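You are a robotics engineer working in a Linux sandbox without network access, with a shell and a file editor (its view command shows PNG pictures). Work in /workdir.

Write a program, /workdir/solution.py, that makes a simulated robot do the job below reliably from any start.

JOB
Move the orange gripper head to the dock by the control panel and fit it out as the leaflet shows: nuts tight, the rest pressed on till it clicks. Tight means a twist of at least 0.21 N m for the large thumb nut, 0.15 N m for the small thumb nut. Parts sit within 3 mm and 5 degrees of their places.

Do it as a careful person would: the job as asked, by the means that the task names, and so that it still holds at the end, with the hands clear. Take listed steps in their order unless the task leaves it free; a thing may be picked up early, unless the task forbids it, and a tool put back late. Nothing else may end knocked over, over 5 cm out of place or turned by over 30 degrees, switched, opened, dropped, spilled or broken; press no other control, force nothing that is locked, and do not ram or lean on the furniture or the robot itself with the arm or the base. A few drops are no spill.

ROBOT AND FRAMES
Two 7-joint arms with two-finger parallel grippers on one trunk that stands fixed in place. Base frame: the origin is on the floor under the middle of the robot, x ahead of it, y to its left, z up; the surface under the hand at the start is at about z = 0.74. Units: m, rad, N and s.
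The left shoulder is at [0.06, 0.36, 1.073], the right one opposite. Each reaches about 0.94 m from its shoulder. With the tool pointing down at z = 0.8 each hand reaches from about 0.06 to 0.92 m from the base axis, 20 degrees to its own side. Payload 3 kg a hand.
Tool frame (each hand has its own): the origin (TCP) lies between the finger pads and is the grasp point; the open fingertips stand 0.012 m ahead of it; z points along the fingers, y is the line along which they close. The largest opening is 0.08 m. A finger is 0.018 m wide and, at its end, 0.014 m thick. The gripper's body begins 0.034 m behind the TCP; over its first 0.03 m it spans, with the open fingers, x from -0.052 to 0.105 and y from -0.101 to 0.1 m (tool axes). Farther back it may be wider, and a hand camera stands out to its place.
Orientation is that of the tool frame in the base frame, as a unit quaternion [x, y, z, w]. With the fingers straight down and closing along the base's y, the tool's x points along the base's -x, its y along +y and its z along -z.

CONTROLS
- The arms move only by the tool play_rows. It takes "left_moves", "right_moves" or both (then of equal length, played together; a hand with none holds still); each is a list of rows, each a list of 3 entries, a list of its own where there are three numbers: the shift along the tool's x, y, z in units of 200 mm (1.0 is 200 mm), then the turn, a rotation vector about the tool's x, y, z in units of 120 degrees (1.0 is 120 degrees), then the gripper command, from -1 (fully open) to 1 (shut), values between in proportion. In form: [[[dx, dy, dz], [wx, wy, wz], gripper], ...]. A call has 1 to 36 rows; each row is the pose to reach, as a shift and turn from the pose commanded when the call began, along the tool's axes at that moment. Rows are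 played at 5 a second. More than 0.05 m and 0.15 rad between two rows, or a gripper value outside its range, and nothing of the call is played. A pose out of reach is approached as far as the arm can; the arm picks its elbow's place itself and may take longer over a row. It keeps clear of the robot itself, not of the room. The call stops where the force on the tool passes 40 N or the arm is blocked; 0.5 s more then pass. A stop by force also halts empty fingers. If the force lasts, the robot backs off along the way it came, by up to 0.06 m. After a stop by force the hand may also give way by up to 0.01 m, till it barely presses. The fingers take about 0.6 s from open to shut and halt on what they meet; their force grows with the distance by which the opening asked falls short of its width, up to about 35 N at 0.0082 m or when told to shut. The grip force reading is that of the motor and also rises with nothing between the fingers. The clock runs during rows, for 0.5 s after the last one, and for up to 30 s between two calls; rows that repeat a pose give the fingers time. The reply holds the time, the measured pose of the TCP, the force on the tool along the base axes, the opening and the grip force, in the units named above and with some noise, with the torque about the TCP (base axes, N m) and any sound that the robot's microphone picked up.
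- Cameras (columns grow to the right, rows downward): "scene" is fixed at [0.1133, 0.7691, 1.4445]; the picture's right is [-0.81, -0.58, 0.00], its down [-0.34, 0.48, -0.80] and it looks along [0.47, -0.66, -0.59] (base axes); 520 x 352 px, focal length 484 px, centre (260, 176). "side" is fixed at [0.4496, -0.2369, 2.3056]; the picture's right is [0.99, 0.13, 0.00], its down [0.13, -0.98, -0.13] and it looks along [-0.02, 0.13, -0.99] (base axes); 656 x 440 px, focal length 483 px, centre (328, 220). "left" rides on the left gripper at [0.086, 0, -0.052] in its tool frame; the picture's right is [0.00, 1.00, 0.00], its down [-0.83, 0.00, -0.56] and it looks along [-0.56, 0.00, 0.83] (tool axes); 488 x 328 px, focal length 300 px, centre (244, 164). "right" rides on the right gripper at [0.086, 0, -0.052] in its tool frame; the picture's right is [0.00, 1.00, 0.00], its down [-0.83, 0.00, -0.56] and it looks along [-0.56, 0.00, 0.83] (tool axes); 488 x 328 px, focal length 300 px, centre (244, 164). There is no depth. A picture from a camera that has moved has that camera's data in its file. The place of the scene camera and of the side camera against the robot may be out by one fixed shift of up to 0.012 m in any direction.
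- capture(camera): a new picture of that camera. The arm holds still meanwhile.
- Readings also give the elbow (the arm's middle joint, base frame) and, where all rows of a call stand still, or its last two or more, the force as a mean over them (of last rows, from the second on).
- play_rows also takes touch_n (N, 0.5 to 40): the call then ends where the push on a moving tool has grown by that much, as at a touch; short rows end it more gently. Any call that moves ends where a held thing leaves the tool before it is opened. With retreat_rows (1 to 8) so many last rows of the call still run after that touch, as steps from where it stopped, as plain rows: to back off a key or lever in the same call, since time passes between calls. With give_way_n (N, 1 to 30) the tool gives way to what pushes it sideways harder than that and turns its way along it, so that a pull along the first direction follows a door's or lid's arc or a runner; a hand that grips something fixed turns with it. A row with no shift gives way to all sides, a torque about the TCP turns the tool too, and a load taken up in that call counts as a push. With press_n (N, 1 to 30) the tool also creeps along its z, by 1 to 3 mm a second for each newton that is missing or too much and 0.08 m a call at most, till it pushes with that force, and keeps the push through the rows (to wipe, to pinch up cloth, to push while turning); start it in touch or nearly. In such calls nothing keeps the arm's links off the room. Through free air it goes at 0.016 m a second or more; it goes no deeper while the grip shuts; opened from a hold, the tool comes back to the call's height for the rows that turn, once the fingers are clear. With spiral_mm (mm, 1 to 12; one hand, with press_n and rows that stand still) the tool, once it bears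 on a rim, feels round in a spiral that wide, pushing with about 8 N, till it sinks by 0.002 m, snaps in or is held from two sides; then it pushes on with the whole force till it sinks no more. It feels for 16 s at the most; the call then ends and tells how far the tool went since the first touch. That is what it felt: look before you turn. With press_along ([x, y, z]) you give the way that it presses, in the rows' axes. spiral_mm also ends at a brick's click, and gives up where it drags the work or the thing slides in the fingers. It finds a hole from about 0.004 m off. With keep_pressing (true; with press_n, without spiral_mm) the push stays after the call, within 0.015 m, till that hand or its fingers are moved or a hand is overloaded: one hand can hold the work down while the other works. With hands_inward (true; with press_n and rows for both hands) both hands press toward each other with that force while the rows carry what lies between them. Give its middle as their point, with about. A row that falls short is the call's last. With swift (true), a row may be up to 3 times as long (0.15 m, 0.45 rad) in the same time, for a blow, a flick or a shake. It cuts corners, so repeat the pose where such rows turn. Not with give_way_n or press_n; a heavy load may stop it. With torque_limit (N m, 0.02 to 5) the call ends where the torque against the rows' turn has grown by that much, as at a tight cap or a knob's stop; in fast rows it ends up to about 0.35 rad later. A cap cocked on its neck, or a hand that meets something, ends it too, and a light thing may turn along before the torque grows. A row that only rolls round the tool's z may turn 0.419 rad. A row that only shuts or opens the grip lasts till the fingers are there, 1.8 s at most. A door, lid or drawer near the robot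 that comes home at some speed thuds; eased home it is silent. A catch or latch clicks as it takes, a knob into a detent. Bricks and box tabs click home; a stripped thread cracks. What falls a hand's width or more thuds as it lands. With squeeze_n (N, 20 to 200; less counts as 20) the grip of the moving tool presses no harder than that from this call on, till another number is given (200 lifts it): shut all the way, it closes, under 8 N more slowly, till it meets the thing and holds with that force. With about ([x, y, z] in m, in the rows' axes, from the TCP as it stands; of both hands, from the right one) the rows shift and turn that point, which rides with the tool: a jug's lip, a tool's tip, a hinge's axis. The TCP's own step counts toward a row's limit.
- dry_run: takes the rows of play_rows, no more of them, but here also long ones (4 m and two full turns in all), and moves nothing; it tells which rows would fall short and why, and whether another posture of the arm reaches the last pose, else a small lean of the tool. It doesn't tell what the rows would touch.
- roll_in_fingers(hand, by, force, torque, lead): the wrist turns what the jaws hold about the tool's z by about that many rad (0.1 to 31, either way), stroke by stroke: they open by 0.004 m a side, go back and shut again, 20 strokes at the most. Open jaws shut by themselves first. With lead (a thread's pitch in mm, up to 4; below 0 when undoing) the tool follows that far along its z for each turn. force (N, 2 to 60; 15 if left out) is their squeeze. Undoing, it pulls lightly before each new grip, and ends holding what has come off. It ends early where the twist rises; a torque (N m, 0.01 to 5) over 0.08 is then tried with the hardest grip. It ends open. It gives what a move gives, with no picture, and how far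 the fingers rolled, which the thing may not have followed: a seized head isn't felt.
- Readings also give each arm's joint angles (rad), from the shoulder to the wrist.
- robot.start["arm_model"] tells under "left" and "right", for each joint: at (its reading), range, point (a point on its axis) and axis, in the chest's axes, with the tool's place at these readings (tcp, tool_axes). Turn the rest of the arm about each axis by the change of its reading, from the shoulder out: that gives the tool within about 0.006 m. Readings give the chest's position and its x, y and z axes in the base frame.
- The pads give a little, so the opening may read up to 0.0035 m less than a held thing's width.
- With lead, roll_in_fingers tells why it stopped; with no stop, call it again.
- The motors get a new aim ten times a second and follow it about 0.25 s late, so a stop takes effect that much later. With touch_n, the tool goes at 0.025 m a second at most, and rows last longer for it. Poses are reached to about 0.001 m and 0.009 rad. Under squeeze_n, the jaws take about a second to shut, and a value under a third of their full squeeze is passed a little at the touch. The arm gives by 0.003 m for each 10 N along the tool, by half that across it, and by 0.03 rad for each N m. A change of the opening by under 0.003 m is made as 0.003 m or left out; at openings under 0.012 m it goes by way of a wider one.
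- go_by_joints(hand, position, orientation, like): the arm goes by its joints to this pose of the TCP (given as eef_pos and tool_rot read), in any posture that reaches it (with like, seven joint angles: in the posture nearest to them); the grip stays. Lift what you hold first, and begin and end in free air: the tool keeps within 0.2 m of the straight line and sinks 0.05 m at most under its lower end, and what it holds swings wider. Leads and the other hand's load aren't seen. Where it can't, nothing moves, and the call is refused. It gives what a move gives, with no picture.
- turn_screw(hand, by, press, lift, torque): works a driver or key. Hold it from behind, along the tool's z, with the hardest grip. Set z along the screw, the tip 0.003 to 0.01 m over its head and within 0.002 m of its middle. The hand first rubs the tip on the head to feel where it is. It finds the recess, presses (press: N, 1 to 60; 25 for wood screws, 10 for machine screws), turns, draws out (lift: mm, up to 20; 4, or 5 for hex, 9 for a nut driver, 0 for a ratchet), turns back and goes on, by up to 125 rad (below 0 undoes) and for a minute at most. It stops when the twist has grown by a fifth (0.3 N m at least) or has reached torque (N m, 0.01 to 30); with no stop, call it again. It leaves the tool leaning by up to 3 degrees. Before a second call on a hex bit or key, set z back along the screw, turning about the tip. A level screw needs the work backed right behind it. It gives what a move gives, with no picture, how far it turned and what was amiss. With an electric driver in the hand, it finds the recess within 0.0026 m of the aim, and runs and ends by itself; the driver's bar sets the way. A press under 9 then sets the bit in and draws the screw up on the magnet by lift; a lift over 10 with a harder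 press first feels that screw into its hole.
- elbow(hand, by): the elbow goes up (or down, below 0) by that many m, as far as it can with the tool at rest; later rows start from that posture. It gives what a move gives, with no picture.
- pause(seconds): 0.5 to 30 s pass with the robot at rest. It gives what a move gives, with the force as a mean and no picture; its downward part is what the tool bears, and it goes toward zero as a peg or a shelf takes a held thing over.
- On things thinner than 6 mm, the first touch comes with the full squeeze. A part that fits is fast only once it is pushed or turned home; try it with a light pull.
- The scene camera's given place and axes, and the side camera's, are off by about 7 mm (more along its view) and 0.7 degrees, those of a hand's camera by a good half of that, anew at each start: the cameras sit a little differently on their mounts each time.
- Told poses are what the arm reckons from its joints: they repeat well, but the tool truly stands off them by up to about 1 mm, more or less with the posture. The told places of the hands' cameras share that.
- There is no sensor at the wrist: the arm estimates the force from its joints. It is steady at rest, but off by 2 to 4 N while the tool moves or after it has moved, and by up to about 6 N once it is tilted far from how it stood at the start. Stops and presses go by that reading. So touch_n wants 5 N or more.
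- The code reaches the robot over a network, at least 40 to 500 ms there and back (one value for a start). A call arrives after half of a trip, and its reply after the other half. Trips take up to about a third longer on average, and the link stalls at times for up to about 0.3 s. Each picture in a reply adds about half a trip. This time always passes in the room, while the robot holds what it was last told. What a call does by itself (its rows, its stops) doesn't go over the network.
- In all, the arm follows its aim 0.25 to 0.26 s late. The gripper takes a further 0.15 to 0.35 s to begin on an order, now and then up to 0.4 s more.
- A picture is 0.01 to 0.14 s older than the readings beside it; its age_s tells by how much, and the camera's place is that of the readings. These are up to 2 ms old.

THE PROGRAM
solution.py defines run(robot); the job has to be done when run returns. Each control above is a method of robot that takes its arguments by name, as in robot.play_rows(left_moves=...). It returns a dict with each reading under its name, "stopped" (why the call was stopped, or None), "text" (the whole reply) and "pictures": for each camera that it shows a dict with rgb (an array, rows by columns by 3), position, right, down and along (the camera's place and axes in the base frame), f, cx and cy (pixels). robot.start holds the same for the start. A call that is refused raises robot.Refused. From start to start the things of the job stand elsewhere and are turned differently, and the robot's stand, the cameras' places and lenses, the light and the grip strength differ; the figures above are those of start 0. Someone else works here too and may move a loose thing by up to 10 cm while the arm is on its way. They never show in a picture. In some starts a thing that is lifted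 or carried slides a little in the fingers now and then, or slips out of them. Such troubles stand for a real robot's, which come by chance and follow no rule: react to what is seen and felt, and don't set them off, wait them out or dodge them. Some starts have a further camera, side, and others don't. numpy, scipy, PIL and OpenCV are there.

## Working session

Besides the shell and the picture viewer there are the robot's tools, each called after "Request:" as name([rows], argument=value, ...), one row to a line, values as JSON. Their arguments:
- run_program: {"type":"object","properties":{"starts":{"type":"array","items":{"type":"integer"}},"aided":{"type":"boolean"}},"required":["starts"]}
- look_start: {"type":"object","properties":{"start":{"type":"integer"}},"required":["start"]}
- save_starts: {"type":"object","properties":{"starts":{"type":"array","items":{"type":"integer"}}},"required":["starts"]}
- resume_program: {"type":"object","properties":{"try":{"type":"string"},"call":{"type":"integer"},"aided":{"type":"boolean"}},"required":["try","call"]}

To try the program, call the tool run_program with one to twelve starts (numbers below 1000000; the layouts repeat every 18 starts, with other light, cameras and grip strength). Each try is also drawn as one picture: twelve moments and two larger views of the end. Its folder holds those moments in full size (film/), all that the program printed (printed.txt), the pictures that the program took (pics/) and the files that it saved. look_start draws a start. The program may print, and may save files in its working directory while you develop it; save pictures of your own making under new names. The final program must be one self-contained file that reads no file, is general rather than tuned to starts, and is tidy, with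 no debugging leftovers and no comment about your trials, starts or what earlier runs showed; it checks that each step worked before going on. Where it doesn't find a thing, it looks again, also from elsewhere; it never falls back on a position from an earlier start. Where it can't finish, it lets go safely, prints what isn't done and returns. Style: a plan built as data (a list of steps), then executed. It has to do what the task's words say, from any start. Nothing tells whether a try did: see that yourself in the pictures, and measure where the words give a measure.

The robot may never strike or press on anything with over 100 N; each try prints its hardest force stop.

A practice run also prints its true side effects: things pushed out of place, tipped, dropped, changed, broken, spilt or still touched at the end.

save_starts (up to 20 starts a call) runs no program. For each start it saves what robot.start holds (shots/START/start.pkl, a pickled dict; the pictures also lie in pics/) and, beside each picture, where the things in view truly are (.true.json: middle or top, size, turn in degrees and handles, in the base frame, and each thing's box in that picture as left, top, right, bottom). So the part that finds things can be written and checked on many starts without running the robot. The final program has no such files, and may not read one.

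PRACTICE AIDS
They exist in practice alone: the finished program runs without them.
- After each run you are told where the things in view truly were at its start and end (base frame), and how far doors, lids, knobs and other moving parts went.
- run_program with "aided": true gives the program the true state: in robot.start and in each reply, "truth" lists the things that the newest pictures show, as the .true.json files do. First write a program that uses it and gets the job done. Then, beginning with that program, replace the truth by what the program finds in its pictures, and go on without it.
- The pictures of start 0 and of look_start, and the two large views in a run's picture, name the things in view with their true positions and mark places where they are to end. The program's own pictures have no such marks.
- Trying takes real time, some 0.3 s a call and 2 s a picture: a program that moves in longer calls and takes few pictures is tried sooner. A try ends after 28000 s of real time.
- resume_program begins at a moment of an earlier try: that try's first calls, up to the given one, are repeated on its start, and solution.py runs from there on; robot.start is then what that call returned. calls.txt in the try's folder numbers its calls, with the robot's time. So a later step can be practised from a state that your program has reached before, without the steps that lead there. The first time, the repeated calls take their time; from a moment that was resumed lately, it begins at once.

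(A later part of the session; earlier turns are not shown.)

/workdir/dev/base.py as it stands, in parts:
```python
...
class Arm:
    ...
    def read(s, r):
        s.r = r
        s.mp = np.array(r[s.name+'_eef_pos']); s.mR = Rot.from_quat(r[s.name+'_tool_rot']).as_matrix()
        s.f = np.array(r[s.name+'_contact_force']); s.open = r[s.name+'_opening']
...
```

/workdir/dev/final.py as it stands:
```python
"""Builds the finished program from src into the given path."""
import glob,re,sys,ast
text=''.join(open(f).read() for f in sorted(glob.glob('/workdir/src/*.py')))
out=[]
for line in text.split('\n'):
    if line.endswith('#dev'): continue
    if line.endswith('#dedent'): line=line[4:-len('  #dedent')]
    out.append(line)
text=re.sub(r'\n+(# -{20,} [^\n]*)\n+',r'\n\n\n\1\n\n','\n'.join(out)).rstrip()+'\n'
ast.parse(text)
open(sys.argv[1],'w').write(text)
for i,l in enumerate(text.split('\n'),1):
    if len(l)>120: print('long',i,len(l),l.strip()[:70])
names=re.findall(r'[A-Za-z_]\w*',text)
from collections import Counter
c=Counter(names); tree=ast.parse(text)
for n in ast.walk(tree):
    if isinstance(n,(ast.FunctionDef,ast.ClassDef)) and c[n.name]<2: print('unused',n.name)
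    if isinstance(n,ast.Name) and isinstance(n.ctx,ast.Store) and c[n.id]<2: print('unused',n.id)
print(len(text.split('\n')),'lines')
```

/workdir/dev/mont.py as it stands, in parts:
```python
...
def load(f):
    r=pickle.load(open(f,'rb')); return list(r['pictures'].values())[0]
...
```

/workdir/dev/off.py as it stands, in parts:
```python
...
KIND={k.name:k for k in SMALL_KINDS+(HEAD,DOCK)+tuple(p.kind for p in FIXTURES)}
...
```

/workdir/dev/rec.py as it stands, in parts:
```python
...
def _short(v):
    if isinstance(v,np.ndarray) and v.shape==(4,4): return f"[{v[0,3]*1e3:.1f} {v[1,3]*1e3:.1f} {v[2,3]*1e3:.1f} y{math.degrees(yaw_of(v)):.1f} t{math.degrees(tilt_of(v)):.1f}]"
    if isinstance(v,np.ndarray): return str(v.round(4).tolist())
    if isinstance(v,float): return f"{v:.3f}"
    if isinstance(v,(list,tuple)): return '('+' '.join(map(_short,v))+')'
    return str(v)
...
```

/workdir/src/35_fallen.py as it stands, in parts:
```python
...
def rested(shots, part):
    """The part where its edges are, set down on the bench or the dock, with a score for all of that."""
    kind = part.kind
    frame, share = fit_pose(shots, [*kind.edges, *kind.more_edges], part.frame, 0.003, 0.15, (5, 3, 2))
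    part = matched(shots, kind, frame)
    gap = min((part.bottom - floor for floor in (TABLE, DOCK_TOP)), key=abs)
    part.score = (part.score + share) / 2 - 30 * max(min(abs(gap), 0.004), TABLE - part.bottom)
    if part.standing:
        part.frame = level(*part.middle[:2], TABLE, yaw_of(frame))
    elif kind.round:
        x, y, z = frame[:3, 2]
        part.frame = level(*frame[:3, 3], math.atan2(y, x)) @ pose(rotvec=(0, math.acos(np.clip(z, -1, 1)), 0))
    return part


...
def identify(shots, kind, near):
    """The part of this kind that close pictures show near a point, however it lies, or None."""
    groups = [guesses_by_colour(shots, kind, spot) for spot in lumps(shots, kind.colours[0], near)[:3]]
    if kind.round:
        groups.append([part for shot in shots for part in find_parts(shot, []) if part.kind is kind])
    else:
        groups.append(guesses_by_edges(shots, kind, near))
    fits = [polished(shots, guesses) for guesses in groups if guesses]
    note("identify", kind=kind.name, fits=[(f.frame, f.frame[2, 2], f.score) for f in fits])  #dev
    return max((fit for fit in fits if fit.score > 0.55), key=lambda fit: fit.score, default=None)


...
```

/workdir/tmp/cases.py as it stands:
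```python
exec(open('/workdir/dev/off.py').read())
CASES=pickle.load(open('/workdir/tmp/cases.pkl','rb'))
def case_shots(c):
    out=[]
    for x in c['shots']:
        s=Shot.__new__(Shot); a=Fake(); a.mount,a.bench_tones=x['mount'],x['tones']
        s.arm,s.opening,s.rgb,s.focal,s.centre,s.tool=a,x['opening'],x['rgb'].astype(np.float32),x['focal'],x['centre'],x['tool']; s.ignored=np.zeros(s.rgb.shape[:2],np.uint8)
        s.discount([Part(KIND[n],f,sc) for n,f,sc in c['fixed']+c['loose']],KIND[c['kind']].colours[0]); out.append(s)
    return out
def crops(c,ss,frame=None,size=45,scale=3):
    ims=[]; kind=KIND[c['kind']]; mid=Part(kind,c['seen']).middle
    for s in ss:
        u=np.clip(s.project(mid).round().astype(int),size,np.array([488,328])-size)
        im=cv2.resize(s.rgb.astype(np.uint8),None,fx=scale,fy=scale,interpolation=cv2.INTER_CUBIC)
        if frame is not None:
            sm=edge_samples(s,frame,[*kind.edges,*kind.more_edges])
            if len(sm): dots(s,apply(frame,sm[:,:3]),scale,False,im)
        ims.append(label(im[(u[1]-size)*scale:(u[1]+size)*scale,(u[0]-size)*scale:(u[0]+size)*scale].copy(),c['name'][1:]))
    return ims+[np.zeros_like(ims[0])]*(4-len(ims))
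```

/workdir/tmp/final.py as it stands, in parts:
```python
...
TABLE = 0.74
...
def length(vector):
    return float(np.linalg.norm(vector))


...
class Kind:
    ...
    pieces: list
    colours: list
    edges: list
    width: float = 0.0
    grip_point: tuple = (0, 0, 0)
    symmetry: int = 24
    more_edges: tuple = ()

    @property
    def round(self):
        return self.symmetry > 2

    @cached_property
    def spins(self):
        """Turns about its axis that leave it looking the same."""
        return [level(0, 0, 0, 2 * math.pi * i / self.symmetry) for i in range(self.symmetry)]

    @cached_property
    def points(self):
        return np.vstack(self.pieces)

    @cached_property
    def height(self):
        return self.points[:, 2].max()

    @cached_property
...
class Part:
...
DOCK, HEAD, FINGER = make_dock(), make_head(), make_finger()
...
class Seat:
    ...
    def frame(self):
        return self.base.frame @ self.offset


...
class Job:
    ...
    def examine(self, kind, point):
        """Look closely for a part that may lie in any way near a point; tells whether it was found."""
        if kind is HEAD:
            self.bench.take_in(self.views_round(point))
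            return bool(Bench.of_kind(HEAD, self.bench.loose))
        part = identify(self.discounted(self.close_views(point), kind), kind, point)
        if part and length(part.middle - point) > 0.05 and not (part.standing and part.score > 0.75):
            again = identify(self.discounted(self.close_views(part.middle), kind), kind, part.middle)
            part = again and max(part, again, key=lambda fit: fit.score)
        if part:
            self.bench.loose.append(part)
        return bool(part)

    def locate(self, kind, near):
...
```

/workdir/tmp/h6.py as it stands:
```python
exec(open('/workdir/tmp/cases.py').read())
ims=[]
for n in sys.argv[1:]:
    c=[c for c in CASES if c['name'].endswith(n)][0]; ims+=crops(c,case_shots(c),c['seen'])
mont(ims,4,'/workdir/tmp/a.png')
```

```bash
cd /workdir; python3 - <<'E'
def edit(p,*pairs):
    s=open(p).read()
    for a,b in pairs:
        assert s.count(a)==1,a
        s=s.replace(a,b)
    open(p,'w').write(s)
edit('src/05_shapes.py',('''    @property
    def edges(self):
''','''    @property
    def propped(self):
        """Whether it would topple if nothing held it up."""
        points = 1000 * (self.kind.points - self.kind.centre) @ self.frame[:3, :3].T
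        feet = points[points[:, 2] < points[:, 2].min() + 3, :2].astype(np.float32)
        return cv2.pointPolygonTest(cv2.convexHull(feet), (0, 0), True) < -10

    @property
    def edges(self):
'''))
edit('src/35_fallen.py',("    part.score = (part.score + share) / 2 - 30 * max(min(abs(gap), 0.004), TABLE - part.bottom)\n",
"    part.score = (part.score + share) / 2 - 30 * max(min(abs(gap), 0.004), TABLE - part.bottom) - 0.06 * part.propped\n"))
E
python3 dev/final.py tmp/final.py; cat > tmp/h10.py <<'E'
exec(open('/workdir/tmp/cases.py').read())
res={}
for i in(0,1): res.update(pickle.load(open(f'/workdir/tmp/h7_{i}.pkl','rb')))
for c in CASES:
    r=res[c['name']]
    if r and Part(KIND[c['kind']],r[0]).propped: print('propped',c['name'],c['kind'],_short(r[0]),round(r[1],2))
for n in('73:312','73:303','78:736'):
    c=[c for c in CASES if c['name'].endswith(n)][0]; p=identify(case_shots(c),FINGER,np.array(c['near'])); print(n,_short(p.frame),p.frame[2,2],p.score)
E
python3 tmp/h10.py; python3 tmp/h6.py 76:434 76:448 76:464 73:501
```

```text
2016 lines
propped 017_start73:312 gripper finger [673.9 -157.1 748.4 y31.4 t19.4] 0.76
propped 017_start78:736 gripper finger [423.1 54.2 753.3 y-8.3 t32.5] 0.87
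73:312 [678.0 -154.8 761.7 y-148.5 t19.8] -0.9410486034008804 0.7385066178069091
73:303 [678.8 -154.2 760.4 y-148.7 t20.5] -0.9363930883705295 0.6782622979865623
78:736 [423.1 54.2 753.3 y-8.3 t32.5] 0.8430554465138976 0.8087863427748718
```

View /workdir/tmp/a.png

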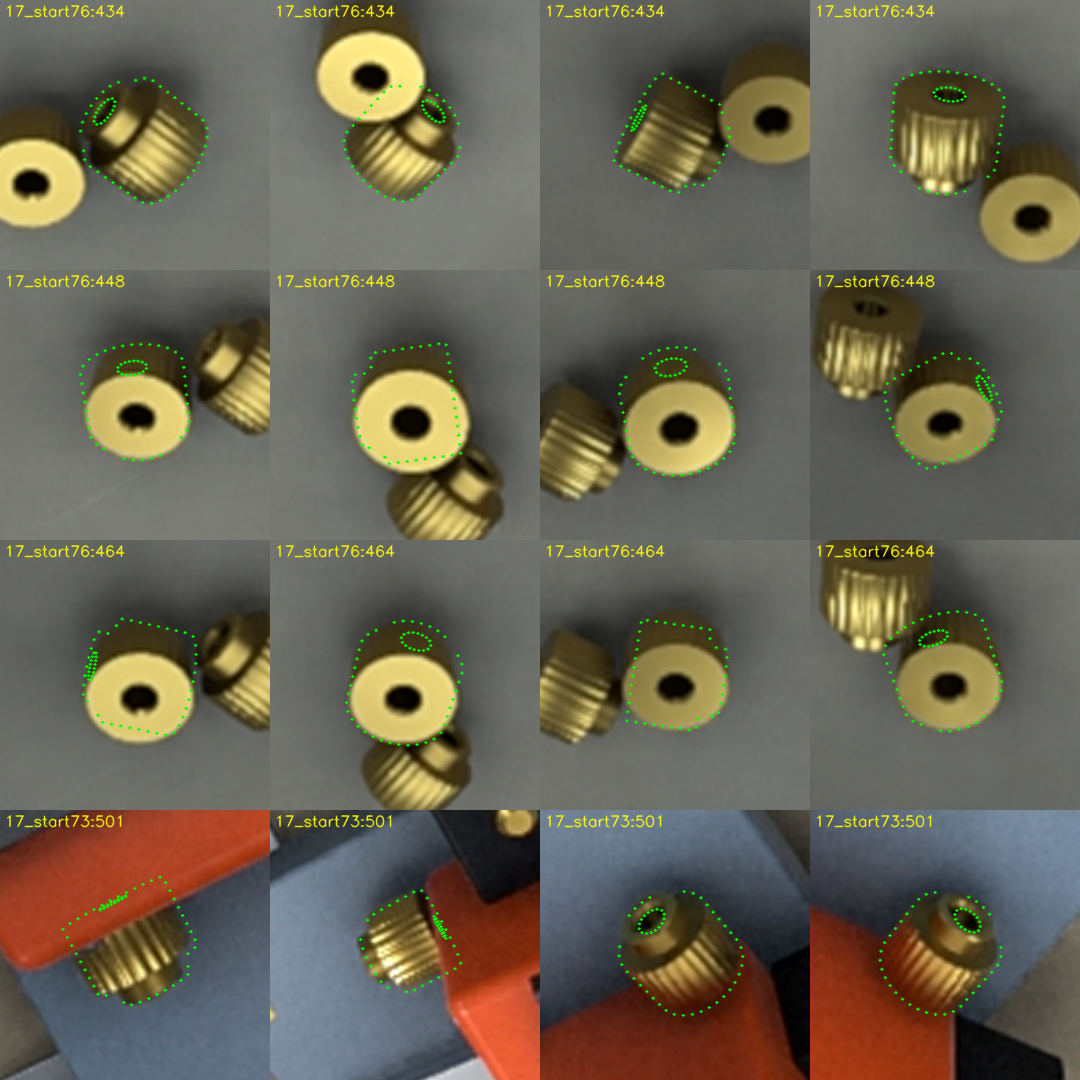

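```bash
cd /workdir; cat > tmp/h11.py <<'E'
exec(open('/workdir/tmp/cases.py').read())
res={}
for i in(0,1): res.update(pickle.load(open(f'/workdir/tmp/h7_{i}.pkl','rb')))
def note(tag,**kw):
    global LAST; LAST=kw['fits']
for c in [c for c in CASES if res[c['name']] is None or res[c['name']][1]<0.62][int(sys.argv[1])::2]:
    identify(case_shots(c),KIND[c['kind']],np.array(c['near']))
    print(c['name'],c['kind'],_short([(f,s) for f,u,s in sorted(LAST,key=lambda x:-x[2])[:2]]),flush=True)
E
(python3 tmp/h11.py 0 > tmp/w1a.txt & python3 tmp/h11.py 1 > tmp/w1b.txt; wait); sort tmp/w1a.txt tmp/w1b.txt
```

```text
017_start72:292 large thumb nut ()
017_start72:517 small thumb nut ()
017_start73:227 gripper finger (([640.5 -394.6 764.5 y-110.7 t89.9] 0.593) ([775.5 -258.0 803.1 y-42.4 t79.7] 0.107))
017_start73:241 gripper finger (([910.4 -444.4 765.9 y92.2 t89.5] 0.212) ([822.8 -577.5 778.6 y101.5 t79.9] 0.129))
017_start73:250 gripper finger (([640.3 -393.2 764.5 y-110.8 t89.5] 0.617) ([639.4 -392.2 761.3 y70.3 t89.5] 0.294))
017_start73:417 yellow part pusher ()
017_start73:501 small thumb nut (([501.7 100.0 771.5 y-177.3 t85.1] 0.526) ([489.1 109.6 744.7 y-95.2 t34.7] 0.324))
017_start76:107 small thumb nut (([517.4 -154.2 747.8 y78.9 t65.4] 0.462) ([521.1 -148.2 760.3 y35.6 t16.6] 0.440))
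017_start78:170 black finger tip ()
017_start78:203 black finger tip (([268.3 285.9 747.9 y94.5 t88.6] 0.026) ([270.6 284.2 815.2 y158.5 t54.4] -0.044))
017_start78:238 black finger tip ()
017_start78:256 black finger tip (([186.7 62.8 764.7 y29.1 t55.0] 0.008) ([224.5 97.4 859.6 y-158.0 t26.0] 0.006))
017_start78:278 gripper finger (([436.0 -133.2 765.0 y133.9 t89.2] 0.519) ([435.9 -133.3 765.0 y133.8 t89.2] 0.512))
017_start78:293 gripper finger (([274.0 -242.4 765.4 y23.6 t88.8] 0.189) ([411.5 -148.6 767.7 y-84.4 t54.4] 0.103))
017_start78:304 gripper finger (([283.5 46.5 765.6 y179.9 t75.3] 0.235) ([320.9 -21.1 827.2 y54.0 t87.6] 0.132))
017_start78:322 gripper finger (([902.9 -165.1 765.8 y77.5 t84.6] 0.183) ([908.0 26.9 849.5 y-25.0 t47.2] 0.173))
017_start78:341 gripper finger (([958.1 369.2 764.4 y78.9 t87.9] 0.191))
017_start78:350 gripper finger (([816.1 234.6 766.9 y-99.9 t89.1] 0.357) ([768.9 363.4 845.5 y108.2 t74.3] 0.132))
017_start78:359 gripper finger (([991.1 -59.5 760.8 y-177.9 t22.0] 0.157))
017_start78:376 gripper finger (([767.5 -223.7 740.1 y8.2 t7.4] 0.297) ([927.5 -182.6 806.3 y-134.9 t47.6] 0.056))
017_start78:387 gripper finger (([619.1 82.3 765.3 y-4.2 t86.7] 0.120) ([548.1 123.0 740.0 y114.9 t0.0] 0.103))
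017_start78:404 gripper finger (([625.0 -477.6 785.3 y48.2 t75.1] 0.147) ([581.9 -382.1 764.3 y-177.4 t87.1] 0.146))
017_start78:458 large thumb nut ()
017_start78:597 yellow part pusher (([394.9 188.4 748.3 y77.8 t77.8] 0.568))
022_start212:366 gripper finger (([618.1 21.1 773.9 y129.7 t82.1] 0.113) ([674.9 12.0 762.2 y0.7 t82.8] 0.049))
```

```bash
cd /workdir; sed -n '/def examine/,/return bool(part)/p' src/50_job.py; python3 - <<'E'
def edit(p,*pairs):
    s=open(p).read()
    for a,b in pairs:
        assert s.count(a)==1,a
        s=s.replace(a,b)
    open(p,'w').write(s)
edit('src/35_fallen.py',("if fit.score > 0.55), key","if fit.score > 0.4), key"))
edit('src/50_job.py',("        if part and length(part.middle - point) > 0.05 and not (part.standing and part.score > 0.75):\n",
"        if part and part.score < (0.6 if length(part.middle - point) < 0.05 else 0.75 if part.standing else 1):\n"),
('''        if part:
            self.bench.loose.append(part)
        return bool(part)
''','''        if part is None or part.score < 0.5:
            return False
        self.bench.loose.append(part)
        return True
'''))
E
python3 dev/final.py tmp/final.py; dev/b.sh
```

```text
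    def examine(self, kind, point):
        """Look closely for a part that may lie in any way near a point; tells whether it was found."""
        if kind is HEAD:
            self.bench.take_in(self.views_round(point))
            return bool(Bench.of_kind(HEAD, self.bench.loose))
        part = identify(self.discounted(self.close_views(point), kind), kind, point)
        note("examined", kind=kind.name, near=point, seen=part and part.frame, up=part and part.frame[2, 2], score=part and part.score, state=self)  #dev
        if part and length(part.middle - point) > 0.05 and not (part.standing and part.score > 0.75):
            again = identify(self.discounted(self.close_views(part.middle), kind), kind, part.middle)
            note("again", kind=kind.name, seen=again and again.frame, up=again and again.frame[2, 2], score=again and again.score)  #dev
            part = again and max(part, again, key=lambda fit: fit.score)
        if part:
            self.bench.loose.append(part)
        return bool(part)
2017 lines
built
```

```bash
cd /workdir; python3 - <<'E'
p='src/50_job.py'; s=open(p).read()
a="        if part and part.score < (0.6 if length(part.middle - point) < 0.05 else 0.75 if part.standing else 1):\n"
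b='''        aside = part and length(part.middle - point) > 0.05 and not (part.standing and part.score > 0.75)
        if aside or part and part.score < 0.6:
'''
assert a in s; open(p,'w').write(s.replace(a,b))
E
python3 dev/final.py tmp/final.py; dev/b.sh
```

```text
2018 lines
built
```

Request:
run_program(starts=[300,301,302,303,304,305,306,307,308,309,310,311])

```text
start 300: the program ran to its end; ended at 1757 s after 722 calls; force stops 0; side effects: none; picture: runs/023_start300/film.png
truly, at the start (base frame, m): orange gripper head middle [0.574, 0.343, 0.793], turned -115.0 degrees; gripper finger middle [0.586, -0.207, 0.754], turned 80.0 degrees; gripper finger middle [0.724, -0.514, 0.754], turned -129.0 degrees; large thumb nut middle [0.414, -0.041, 0.75], turned -110.0 degrees; large thumb nut middle [0.586, -0.287, 0.75], turned 48.0 degrees; small thumb nut middle [0.475, -0.204, 0.749], turned -143.0 degrees; small thumb nut middle [0.409, -0.21, 0.749], turned -30.0 degrees; yellow part pusher middle [0.545, 0.085, 0.76], turned 16.0 degrees; black finger tip middle [0.659, -0.319, 0.757], turned 174.0 degrees; black finger tip middle [0.627, -0.419, 0.757], turned -27.0 degrees; black finger tip middle [0.73, -0.355, 0.757], turned -65.0 degrees; black finger tip middle [0.399, -0.461, 0.757], turned 129.0 degrees; blue air coupling middle [0.76, -0.292, 0.757], turned 177.0 degrees; blue air coupling middle [0.542, -0.439, 0.757], turned 21.0 degrees; leaflet middle [0.888, 0.286, 0.873], turned -97.0 degrees
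truly, at the end (base frame, m): orange gripper head middle [0.58, -0.06, 0.803], turned -90.0 degrees; gripper finger middle [0.58, -0.017, 0.835], turned 91.0 degrees; gripper finger middle [0.58, -0.105, 0.835], turned -90.0 degrees; large thumb nut middle [0.648, -0.06, 0.778], turned -75.0 degrees; large thumb nut middle [0.512, -0.06, 0.778], turned -11.0 degrees; small thumb nut middle [0.58, -0.002, 0.844], turned -136.0 degrees; small thumb nut middle [0.581, -0.118, 0.844], turned -59.0 degrees; yellow part pusher middle [0.58, -0.06, 0.835], turned 1.0 degrees; black finger tip middle [0.61, -0.087, 0.852], turned -97.0 degrees; black finger tip middle [0.55, -0.088, 0.852], turned -29.0 degrees; black finger tip middle [0.55, -0.034, 0.852], turned 55.0 degrees; black finger tip middle [0.61, -0.033, 0.852], turned 146.0 degrees; blue air coupling middle [0.58, 0.033, 0.807], turned -15.0 degrees; blue air coupling middle [0.581, -0.153, 0.807], turned 79.0 degrees
83 t=169 trouble the large thumb nut is not between the fingers
722 t=1756 end

start 301: the program ran to its end; ended at 1418 s after 696 calls; force stops 0; side effects: none; picture: runs/023_start301/film.png
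truly, at the start (base frame, m): orange gripper head middle [0.649, 0.198, 0.794], turned -94.0 degrees; gripper finger middle [0.685, -0.481, 0.754], turned 8.0 degrees; gripper finger middle [0.647, -0.368, 0.754], turned 161.0 degrees; large thumb nut middle [0.418, -0.255, 0.75], turned 139.0 degrees; large thumb nut middle [0.45, -0.341, 0.75], turned -64.0 degrees; small thumb nut middle [0.554, -0.135, 0.749], turned -37.0 degrees; small thumb nut middle [0.46, -0.201, 0.749], turned -97.0 degrees; yellow part pusher middle [0.415, -0.034, 0.76], turned 169.0 degrees; black finger tip middle [0.635, -0.184, 0.757], turned -112.0 degrees; black finger tip middle [0.537, -0.503, 0.757], turned -69.0 degrees; black finger tip middle [0.585, -0.248, 0.757], turned -101.0 degrees; black finger tip middle [0.415, -0.429, 0.757], turned -51.0 degrees; blue air coupling middle [0.611, -0.137, 0.757], turned 170.0 degrees; blue air coupling middle [0.524, -0.389, 0.757], turned 141.0 degrees
truly, at the end (base frame, m): orange gripper head middle [0.581, -0.011, 0.803], turned -90.0 degrees; gripper finger middle [0.58, 0.033, 0.835], turned 90.0 degrees; gripper finger middle [0.581, -0.055, 0.835], turned -90.0 degrees; large thumb nut middle [0.512, -0.01, 0.778], turned 47.0 degrees; large thumb nut middle [0.648, -0.01, 0.778], turned 47.0 degrees; small thumb nut middle [0.58, 0.047, 0.844], turned -102.0 degrees; small thumb nut middle [0.581, -0.069, 0.844], turned -108.0 degrees; yellow part pusher middle [0.581, -0.011, 0.835], turned 168.0 degrees; black finger tip middle [0.551, -0.038, 0.852], turned -144.0 degrees; black finger tip middle [0.61, 0.016, 0.852], turned -57.0 degrees; black finger tip middle [0.55, 0.016, 0.852], turned -57.0 degrees;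 black finger tip middle [0.611, -0.038, 0.852], turned -79.0 degrees; blue air coupling middle [0.581, 0.082, 0.807], turned 168.0 degrees; blue air coupling middle [0.581, -0.104, 0.807], turned -173.0 degrees
696 t=1418 end

start 302: the program ran to its end; ended at 1656 s after 789 calls; force stops 0; side effects: none; picture: runs/023_start302/film.png
truly, at the start (base frame, m): orange gripper head middle [0.505, 0.419, 0.795], turned 104.0 degrees; gripper finger middle [0.612, -0.147, 0.754], turned -21.0 degrees; gripper finger middle [0.538, -0.449, 0.754], turned 125.0 degrees; large thumb nut middle [0.399, -0.079, 0.75], turned 70.0 degrees; large thumb nut middle [0.502, -0.274, 0.75], turned -155.0 degrees; small thumb nut middle [0.582, -0.072, 0.749], turned -66.0 degrees; small thumb nut middle [0.494, -0.218, 0.749], turned 101.0 degrees; yellow part pusher middle [0.584, 0.175, 0.76], turned 144.0 degrees; black finger tip middle [0.709, -0.122, 0.757], turned -77.0 degrees; black finger tip middle [0.716, -0.183, 0.757], turned 16.0 degrees; black finger tip middle [0.605, -0.298, 0.757], turned 72.0 degrees; black finger tip middle [0.772, -0.435, 0.757], turned 63.0 degrees; blue air coupling middle [0.466, -0.101, 0.757], turned 63.0 degrees; blue air coupling middle [0.546, -0.2, 0.757], turned -27.0 degrees; leaflet middle [0.831, 0.347, 0.873], turned -87.0 degrees; notebook middle [0.9, -0.3, 0.746], turned -82.0 degrees
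truly, at the end (base frame, m): orange gripper head middle [0.58, 0.04, 0.803], turned 90.0 degrees; gripper finger middle [0.58, 0.084, 0.835], turned 91.0 degrees; gripper finger middle [0.58, -0.004, 0.835], turned -89.0 degrees; large thumb nut middle [0.648, 0.04, 0.778], turned 118.0 degrees; large thumb nut middle [0.512, 0.04, 0.778], turned 114.0 degrees; small thumb nut middle [0.581, -0.018, 0.844], turned -67.0 degrees; small thumb nut middle [0.58, 0.098, 0.844], turned 145.0 degrees; yellow part pusher middle [0.58, 0.04, 0.835], turned 144.0 degrees; black finger tip middle [0.55, 0.013, 0.852], turned -47.0 degrees; black finger tip middle [0.55, 0.066, 0.852], turned 76.0 degrees; black finger tip middle [0.61, 0.067, 0.852], turned 73.0 degrees; black finger tip middle [0.61, 0.013, 0.852], turned 152.0 degrees; blue air coupling middle [0.579, 0.133, 0.807], turned 96.0 degrees; blue air coupling middle [0.581, -0.053, 0.807], turned 4.0 degrees; leaflet middle [0.831, 0.347, 0.873], turned -87.0 degrees
92 t=177 trouble the hand was stopped on its way
428 t=932 trouble the small thumb nut does not sit in the fingers as it should
445 t=957 trouble the small thumb nut does not sit in the fingers as it should
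465 t=984 trouble the small thumb nut does not sit in the fingers as it should
789 t=1656 end

start 303: the program ran to its end; ended at 1507 s after 734 calls; force stops 0; side effects: none; picture: runs/023_start303/film.png
truly, at the start (base frame, m): orange gripper head middle [0.511, 0.315, 0.795], turned -6.0 degrees; gripper finger middle [0.588, -0.392, 0.754], turned 124.0 degrees; gripper finger middle [0.707, -0.081, 0.754], turned 177.0 degrees; large thumb nut middle [0.433, -0.029, 0.75], turned -130.0 degrees; large thumb nut middle [0.607, -0.28, 0.75], turned 160.0 degrees; small thumb nut middle [0.633, -0.137, 0.749], turned -161.0 degrees; small thumb nut middle [0.421, -0.138, 0.749], turned -15.0 degrees; yellow part pusher middle [0.476, 0.073, 0.76], turned -113.0 degrees; black finger tip middle [0.679, -0.332, 0.757], turned -114.0 degrees; black finger tip middle [0.408, -0.338, 0.757], turned 148.0 degrees; black finger tip middle [0.484, -0.103, 0.757], turned -138.0 degrees; black finger tip middle [0.676, -0.283, 0.757], turned -85.0 degrees; blue air coupling middle [0.39, -0.246, 0.757], turned 176.0 degrees; blue air coupling middle [0.523, -0.171, 0.757], turned 114.0 degrees
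truly, at the end (base frame, m): orange gripper head middle [0.58, 0.04, 0.803], turned -90.0 degrees; gripper finger middle [0.58, 0.083, 0.835], turned 89.0 degrees; gripper finger middle [0.58, -0.005, 0.835], turned -91.0 degrees; large thumb nut middle [0.648, 0.04, 0.778], turned 160.0 degrees; large thumb nut middle [0.512, 0.04, 0.778], turned 79.0 degrees; small thumb nut middle [0.58, -0.018, 0.844], turned 165.0 degrees; small thumb nut middle [0.58, 0.098, 0.844], turned -29.0 degrees; yellow part pusher middle [0.58, 0.04, 0.835], turned 146.0 degrees; black finger tip middle [0.55, 0.067, 0.852], turned 22.0 degrees; black finger tip middle [0.611, 0.012, 0.852], turned -123.0 degrees; black finger tip middle [0.61, 0.066, 0.852], turned -169.0 degrees; black finger tip middle [0.551, 0.013, 0.852], turned -54.0 degrees; blue air coupling middle [0.58, 0.133, 0.807], turned -166.0 degrees; blue air coupling middle [0.58, -0.053, 0.807], turned 136.0 degrees
734 t=1507 end

start 304: the program ran to its end; ended at 1883 s after 791 calls; force stops 0; side effects: none; picture: runs/023_start304/film.png
truly, at the start (base frame, m): orange gripper head middle [0.757, 0.476, 0.794], turned -84.0 degrees; gripper finger middle [0.716, -0.011, 0.754], turned -140.0 degrees; gripper finger middle [0.721, -0.197, 0.754], turned 86.0 degrees; large thumb nut middle [0.54, -0.075, 0.75], turned -118.0 degrees; large thumb nut middle [0.61, -0.188, 0.75], turned -8.0 degrees; small thumb nut middle [0.52, 0.065, 0.749], turned -68.0 degrees; small thumb nut middle [0.663, -0.118, 0.749], turned -10.0 degrees; yellow part pusher middle [0.798, 0.101, 0.76], turned 57.0 degrees; black finger tip middle [0.59, -0.263, 0.757], turned 154.0 degrees; black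 finger tip middle [0.532, -0.198, 0.757], turned -176.0 degrees; black finger tip middle [0.536, -0.291, 0.757], turned -167.0 degrees; black finger tip middle [0.623, -0.071, 0.757], turned 146.0 degrees; blue air coupling middle [0.591, -0.016, 0.757], turned 30.0 degrees; blue air coupling middle [0.518, -0.158, 0.757], turned 140.0 degrees
truly, at the end (base frame, m): orange gripper head middle [0.68, 0.14, 0.803], turned -91.0 degrees; gripper finger middle [0.68, 0.096, 0.835], turned -90.0 degrees; gripper finger middle [0.681, 0.184, 0.835], turned 89.0 degrees; large thumb nut middle [0.612, 0.14, 0.778], turned -80.0 degrees; large thumb nut middle [0.748, 0.14, 0.778], turned -131.0 degrees; small thumb nut middle [0.68, 0.082, 0.844], turned -89.0 degrees; small thumb nut middle [0.681, 0.198, 0.844], turned -30.0 degrees; yellow part pusher middle [0.68, 0.14, 0.835], turned 86.0 degrees; black finger tip middle [0.65, 0.113, 0.852], turned 169.0 degrees; black finger tip middle [0.711, 0.167, 0.852], turned 139.0 degrees; black finger tip middle [0.651, 0.167, 0.852], turned -62.0 degrees; black finger tip middle [0.711, 0.113, 0.852], turned 166.0 degrees; blue air coupling middle [0.68, 0.047, 0.807], turned 45.0 degrees; blue air coupling middle [0.681, 0.233, 0.807], turned 136.0 degrees
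59 t=109 trouble the hand was stopped on its way
98 t=216 trouble the large thumb nut is not between the fingers
791 t=1882 end

start 305: the program ran to its end; ended at 1462 s after 718 calls; force stops 1, the hardest at 40 N; side effects: none; picture: runs/023_start305/film.png
truly, at the start (base frame, m): orange gripper head middle [0.635, 0.159, 0.792], turned -43.0 degrees; gripper finger middle [0.698, -0.464, 0.754], turned 4.0 degrees; gripper finger middle [0.528, -0.205, 0.754], turned 74.0 degrees; large thumb nut middle [0.408, -0.244, 0.75], turned -7.0 degrees; large thumb nut middle [0.401, -0.4, 0.75], turned 116.0 degrees; small thumb nut middle [0.649, -0.315, 0.749], turned -75.0 degrees; small thumb nut middle [0.579, -0.361, 0.749], turned 18.0 degrees; yellow part pusher middle [0.422, -0.137, 0.76], turned -13.0 degrees; black finger tip middle [0.567, -0.27, 0.757], turned 111.0 degrees; black finger tip middle [0.535, -0.427, 0.757], turned -13.0 degrees; black finger tip middle [0.588, -0.516, 0.757], turned 29.0 degrees; black finger tip middle [0.452, -0.382, 0.757], turned -80.0 degrees; blue air coupling middle [0.683, -0.181, 0.757], turned -49.0 degrees; blue air coupling middle [0.628, -0.503, 0.757], turned -157.0 degrees
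truly, at the end (base frame, m): orange gripper head middle [0.581, -0.06, 0.803], turned -90.0 degrees; gripper finger middle [0.581, -0.016, 0.835], turned 91.0 degrees; gripper finger middle [0.581, -0.104, 0.835], turned -91.0 degrees; large thumb nut middle [0.512, -0.06, 0.778], turned -109.0 degrees; large thumb nut middle [0.648, -0.06, 0.778], turned -137.0 degrees; small thumb nut middle [0.58, -0.002, 0.844], turned -66.0 degrees; small thumb nut middle [0.581, -0.118, 0.844], turned 28.0 degrees; yellow part pusher middle [0.581, -0.06, 0.835], turned 2.0 degrees; black finger tip middle [0.551, -0.086, 0.852], turned 129.0 degrees; black finger tip middle [0.551, -0.034, 0.852], turned 93.0 degrees; black finger tip middle [0.611, -0.032, 0.852], turned 45.0 degrees; black finger tip middle [0.611, -0.087, 0.852], turned 10.0 degrees; blue air coupling middle [0.58, 0.033, 0.807], turned 26.0 degrees; blue air coupling middle [0.581, -0.153, 0.807], turned -99.0 degrees
718 t=1462 end

start 306: the program ran to its end; ended at 1500 s after 735 calls; force stops 0; side effects: none; picture: runs/023_start306/film.png
truly, at the start (base frame, m): orange gripper head middle [0.412, 0.198, 0.795], turned 31.0 degrees; gripper finger middle [0.629, -0.243, 0.754], turned 71.0 degrees; gripper finger middle [0.563, -0.459, 0.754], turned 64.0 degrees; large thumb nut middle [0.33, -0.229, 0.75], turned 118.0 degrees; large thumb nut middle [0.381, -0.331, 0.75], turned 168.0 degrees; small thumb nut middle [0.528, -0.267, 0.749], turned 7.0 degrees; small thumb nut middle [0.463, -0.372, 0.749], turned 95.0 degrees; yellow part pusher middle [0.375, -0.004, 0.76], turned 165.0 degrees; black finger tip middle [0.463, -0.507, 0.757], turned -161.0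 degrees; black finger tip middle [0.443, -0.265, 0.757], turned 82.0 degrees; black finger tip middle [0.404, -0.122, 0.757], turned 124.0 degrees; black finger tip middle [0.56, -0.558, 0.757], turned -89.0 degrees; blue air coupling middle [0.636, -0.438, 0.757], turned 41.0 degrees; blue air coupling middle [0.793, -0.269, 0.757], turned 155.0 degrees; leaflet middle [0.82, 0.266, 0.873], turned -103.0 degrees
truly, at the end (base frame, m): orange gripper head middle [0.53, -0.061, 0.803], turned 90.0 degrees; gripper finger middle [0.529, -0.105, 0.835], turned -91.0 degrees; gripper finger middle [0.53, -0.017, 0.835], turned 91.0 degrees; large thumb nut middle [0.462, -0.06, 0.778], turned -166.0 degrees; large thumb nut middle [0.598, -0.06, 0.778], turned 68.0 degrees; small thumb nut middle [0.53, -0.003, 0.844], turned 9.0 degrees; small thumb nut middle [0.53, -0.119, 0.844], turned 96.0 degrees; yellow part pusher middle [0.53, -0.061, 0.835], turned 166.0 degrees; black finger tip middle [0.56, -0.088, 0.852], turned -89.0 degrees; black finger tip middle [0.5, -0.088, 0.852], turned 96.0 degrees; black finger tip middle [0.5, -0.034, 0.852], turned -117.0 degrees; black finger tip middle [0.56, -0.034, 0.852], turned -75.0 degrees; blue air coupling middle [0.53, -0.154, 0.807], turned 103.0 degrees; blue air coupling middle [0.529, 0.032, 0.807], turned -136.0 degrees
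735 t=1500 end

start 307: the program ran to its end; ended at 1503 s after 677 calls; force stops 0; side effects: none; picture: runs/023_start307/film.png
truly, at the start (base frame, m): orange gripper head middle [0.483, 0.422, 0.794], turned -20.0 degrees; gripper finger middle [0.633, -0.101, 0.754], turned -163.0 degrees; gripper finger middle [0.673, -0.273, 0.754], turned 154.0 degrees; large thumb nut middle [0.442, -0.075, 0.75], turned -129.0 degrees; large thumb nut middle [0.356, -0.049, 0.75], turned -172.0 degrees; small thumb nut middle [0.46, -0.156, 0.749], turned -73.0 degrees; small thumb nut middle [0.597, -0.221, 0.749], turned -79.0 degrees; yellow part pusher middle [0.439, 0.215, 0.76], turned 32.0 degrees; black finger tip middle [0.424, -0.506, 0.757], turned -40.0 degrees; black finger tip middle [0.653, -0.186, 0.757], turned -12.0 degrees; black finger tip middle [0.621, -0.377, 0.757], turned 136.0 degrees; black finger tip middle [0.555, -0.396, 0.757], turned 28.0 degrees; blue air coupling middle [0.49, -0.196, 0.757], turned -96.0 degrees; blue air coupling middle [0.501, -0.33, 0.757], turned -177.0 degrees; notebook middle [0.85, -0.3, 0.746], turned -82.0 degrees
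truly, at the end (base frame, m): orange gripper head middle [0.53, 0.039, 0.803], turned -90.0 degrees; gripper finger middle [0.53, 0.083, 0.835], turned 90.0 degrees; gripper finger middle [0.53, -0.005, 0.835], turned -90.0 degrees; large thumb nut middle [0.598, 0.04, 0.778], turned -41.0 degrees; large thumb nut middle [0.462, 0.04, 0.778], turned -101.0 degrees; small thumb nut middle [0.53, 0.097, 0.844], turned -112.0 degrees; small thumb nut middle [0.53, -0.019, 0.844], turned -85.0 degrees; yellow part pusher middle [0.53, 0.039, 0.835], turned 15.0 degrees; black finger tip middle [0.5, 0.012, 0.852], turned -26.0 degrees; black finger tip middle [0.5, 0.066, 0.852], turned 108.0 degrees; black finger tip middle [0.56, 0.066, 0.852], turned 136.0 degrees; black finger tip middle [0.56, 0.012, 0.852], turned 118.0 degrees; blue air coupling middle [0.53, 0.132, 0.807], turned -97.0 degrees; blue air coupling middle [0.53, -0.054, 0.807], turned -133.0 degrees
677 t=1502 end

start 308: the program ran to its end; ended at 4302 s after 1776 calls; force stops 0; side effects: none; picture: runs/023_start308/film.png
truly, at the start (base frame, m): orange gripper head middle [0.515, 0.368, 0.793], turned 29.0 degrees; gripper finger middle [0.757, -0.306, 0.754], turned -2.0 degrees; gripper finger middle [0.61, -0.345, 0.754], turned 143.0 degrees; large thumb nut middle [0.436, -0.068, 0.75], turned -62.0 degrees; large thumb nut middle [0.59, -0.228, 0.75], turned -109.0 degrees; small thumb nut middle [0.737, 0.014, 0.749], turned 36.0 degrees; small thumb nut middle [0.583, -0.031, 0.749], turned -42.0 degrees; yellow part pusher middle [0.463, 0.187, 0.76], turned 72.0 degrees; black finger tip middle [0.764, -0.07, 0.757], turned -33.0 degrees; black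 finger tip middle [0.628, -0.075, 0.757], turned 129.0 degrees; black finger tip middle [0.806, -0.177, 0.757], turned 21.0 degrees; black finger tip middle [0.665, -0.083, 0.757], turned -177.0 degrees; blue air coupling middle [0.521, -0.304, 0.757], turned 105.0 degrees; blue air coupling middle [0.621, -0.132, 0.757], turned 72.0 degrees
truly, at the end (base frame, m): orange gripper head middle [0.63, 0.14, 0.803], turned 89.0 degrees; gripper finger middle [0.63, 0.184, 0.835], turned 89.0 degrees; gripper finger middle [0.629, 0.096, 0.835], turned -91.0 degrees; large thumb nut middle [0.562, 0.14, 0.778], turned -2.0 degrees; large thumb nut middle [0.698, 0.14, 0.778], turned 151.0 degrees; small thumb nut middle [0.63, 0.198, 0.844], turned -81.0 degrees; small thumb nut middle [0.629, 0.082, 0.844], turned 3.0 degrees; yellow part pusher middle [0.63, 0.14, 0.835], turned 56.0 degrees; black finger tip middle [0.6, 0.114, 0.852], turned -62.0 degrees; black finger tip middle [0.66, 0.113, 0.852], turned 104.0 degrees; black finger tip middle [0.6, 0.168, 0.852], turned 140.0 degrees; black finger tip middle [0.66, 0.167, 0.852], turned 43.0 degrees; blue air coupling middle [0.629, 0.047, 0.807], turned 150.0 degrees; blue air coupling middle [0.631, 0.233, 0.807], turned 73.0 degrees
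61 t=124 trouble the hand was stopped on its way
640 t=1467 trouble the hand was stopped on its way
664 t=1511 trouble the hand was stopped on its way
756 t=1743 trouble the black finger tip is not between the fingers
848 t=2012 trouble the hand was stopped on its way
978 t=2347 trouble the hand was stopped on its way
1107 t=2687 trouble there is no room to put the black finger tip down
1109 t=2710 trouble the hand was stopped on its way
1559 t=3790 trouble the black finger tip cannot be brought to its seat
1776 t=4302 end

start 309: the program ran to its end; ended at 1857 s after 867 calls; force stops 0; side effects: none; picture: runs/023_start309/film.png
truly, at the start (base frame, m): orange gripper head middle [0.466, 0.522, 0.794], turned 63.0 degrees; gripper finger middle [0.594, -0.066, 0.754], turned -9.0 degrees; gripper finger middle [0.422, -0.07, 0.754], turned -73.0 degrees; large thumb nut middle [0.331, 0.004, 0.75], turned -1.0 degrees; large thumb nut middle [0.397, -0.163, 0.75], turned 119.0 degrees; small thumb nut middle [0.457, -0.005, 0.749], turned -100.0 degrees; small thumb nut middle [0.531, -0.137, 0.749], turned -160.0 degrees; yellow part pusher middle [0.412, 0.256, 0.76], turned 28.0 degrees; black finger tip middle [0.375, -0.265, 0.757], turned -125.0 degrees; black finger tip middle [0.327, -0.24, 0.757], turned 21.0 degrees; black finger tip middle [0.487, -0.328, 0.757], turned 104.0 degrees; black finger tip middle [0.537, -0.253, 0.757], turned -64.0 degrees; blue air coupling middle [0.621, -0.211, 0.757], turned 61.0 degrees; blue air coupling middle [0.628, 0.063, 0.757], turned 141.0 degrees; leaflet middle [0.801, 0.457, 0.873], turned -91.0 degrees; notebook middle [0.8, -0.2, 0.746], turned -82.0 degrees
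truly, at the end (base frame, m): orange gripper head middle [0.481, 0.141, 0.803], turned -90.0 degrees; gripper finger middle [0.48, 0.185, 0.835], turned 90.0 degrees; gripper finger middle [0.481, 0.097, 0.835], turned -91.0 degrees; large thumb nut middle [0.548, 0.14, 0.778], turned 49.0 degrees; large thumb nut middle [0.412, 0.14, 0.778], turned -163.0 degrees; small thumb nut middle [0.481, 0.083, 0.844], turned -142.0 degrees; small thumb nut middle [0.48, 0.199, 0.844], turned -157.0 degrees; yellow part pusher middle [0.481, 0.141, 0.835], turned -47.0 degrees; black finger tip middle [0.511, 0.114, 0.852], turned -96.0 degrees; black finger tip middle [0.451, 0.115, 0.852], turned -120.0 degrees; black finger tip middle [0.45, 0.168, 0.852], turned -166.0 degrees; black finger tip middle [0.51, 0.169, 0.852], turned -78.0 degrees; blue air coupling middle [0.481, 0.048, 0.807], turned 134.0 degrees; blue air coupling middle [0.481, 0.234, 0.807], turned 70.0 degrees
61 t=112 trouble the hand was stopped on its way
701 t=1536 trouble the hand was stopped on its way
867 t=1856 end

start 310: the program ran to its end; ended at 1591 s after 785 calls; force stops 0; side effects: none; picture: runs/023_start310/film.png
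truly, at the start (base frame, m): orange gripper head middle [0.638, 0.252, 0.792], turned 7.0 degrees; gripper finger middle [0.588, -0.271, 0.754], turned 46.0 degrees; gripper finger middle [0.6, -0.424, 0.754], turned 132.0 degrees; large thumb nut middle [0.412, -0.156, 0.75], turned -63.0 degrees; large thumb nut middle [0.388, -0.219, 0.75], turned 33.0 degrees; small thumb nut middle [0.584, -0.083, 0.749], turned 134.0 degrees; small thumb nut middle [0.505, -0.159, 0.749], turned -89.0 degrees; yellow part pusher middle [0.701, 0.078, 0.76], turned -121.0 degrees; black finger tip middle [0.422, -0.362, 0.757], turned -106.0 degrees; black finger tip middle [0.663, -0.275, 0.757], turned 110.0 degrees; black finger tip middle [0.692, -0.375, 0.757], turned 27.0 degrees; black finger tip middle [0.42, 0.043, 0.757], turned 121.0 degrees; blue air coupling middle [0.465, -0.223, 0.757], turned -146.0 degrees; blue air coupling middle [0.68, -0.111, 0.757], turned -45.0 degrees; notebook middle [0.9, -0.3, 0.746], turned -82.0 degrees; two-way radio middle [0.95, -0.46, 0.832], turned -105.0 degrees
truly, at the end (base frame, m): orange gripper head middle [0.58, 0.04, 0.803], turned -90.0 degrees; gripper finger middle [0.58, 0.084, 0.835], turned 91.0 degrees; gripper finger middle [0.58, -0.005, 0.835], turned -90.0 degrees; large thumb nut middle [0.648, 0.04, 0.778], turned -162.0 degrees; large thumb nut middle [0.512, 0.04, 0.778], turned 106.0 degrees; small thumb nut middle [0.581, -0.018, 0.844], turned 122.0 degrees; small thumb nut middle [0.58, 0.098, 0.844], turned -103.0 degrees; yellow part pusher middle [0.58, 0.04, 0.835], turned -166.0 degrees; black finger tip middle [0.61, 0.068, 0.852], turned -105.0 degrees; black finger tip middle [0.55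, 0.012, 0.852], turned 139.0 degrees; black finger tip middle [0.61, 0.012, 0.852], turned 55.0 degrees; black finger tip middle [0.55, 0.067, 0.852], turned 123.0 degrees; blue air coupling middle [0.58, 0.133, 0.807], turned -133.0 degrees; blue air coupling middle [0.581, -0.053, 0.807], turned 30.0 degrees
340 t=750 trouble the gripper finger is not where it was
383 t=821 trouble the small thumb nut is not between the fingers
628 t=1314 trouble the hand was stopped on its way
785 t=1591 end

start 311: the program ran to its end; ended at 1736 s after 709 calls; force stops 1, the hardest at 40 N; side effects: none; picture: runs/023_start311/film.png
truly, at the start (base frame, m): orange gripper head middle [0.638, 0.281, 0.791], turned -110.0 degrees; gripper finger middle [0.648, -0.101, 0.754], turned -58.0 degrees; gripper finger middle [0.605, -0.244, 0.754], turned -100.0 degrees; large thumb nut middle [0.546, -0.051, 0.75], turned 89.0 degrees; large thumb nut middle [0.436, -0.142, 0.75], turned 159.0 degrees; small thumb nut middle [0.442, -0.01, 0.749], turned 12.0 degrees; small thumb nut middle [0.503, -0.098, 0.749], turned -32.0 degrees; yellow part pusher middle [0.413, 0.435, 0.76], turned 71.0 degrees; black finger tip middle [0.452, -0.212, 0.757], turned 171.0 degrees; black finger tip middle [0.543, -0.312, 0.757], turned 148.0 degrees; black finger tip middle [0.438, 0.048, 0.757], turned 72.0 degrees; black finger tip middle [0.448, -0.423, 0.757], turned 176.0 degrees; blue air coupling middle [0.654, -0.316, 0.757], turned -27.0 degrees; blue air coupling middle [0.524, -0.238, 0.757], turned -74.0 degrees; leaflet middle [0.893, 0.448, 0.873], turned -82.0 degrees
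truly, at the end (base frame, m): orange gripper head middle [0.58, 0.09, 0.803], turned -90.0 degrees; gripper finger middle [0.58, 0.134, 0.835], turned 90.0 degrees; gripper finger middle [0.58, 0.045, 0.835], turned -90.0 degrees; large thumb nut middle [0.648, 0.09, 0.778], turned 153.0 degrees; large thumb nut middle [0.512, 0.09, 0.778], turned -126.0 degrees; small thumb nut middle [0.58, 0.148, 0.844], turned -7.0 degrees; small thumb nut middle [0.58, 0.032, 0.844], turned -58.0 degrees; yellow part pusher middle [0.58, 0.09, 0.835], turned 12.0 degrees; black finger tip middle [0.61, 0.117, 0.852], turned 141.0 degrees; black finger tip middle [0.61, 0.063, 0.852], turned -168.0 degrees; black finger tip middle [0.55, 0.062, 0.852], turned 42.0 degrees; black finger tip middle [0.55, 0.117, 0.852], turned -34.0 degrees; blue air coupling middle [0.579, 0.183, 0.807], turned 15.0 degrees; blue air coupling middle [0.58, -0.003, 0.807], turned -46.0 degrees
454 t=1128 trouble the small thumb nut is not between the fingers
709 t=1735 end
```

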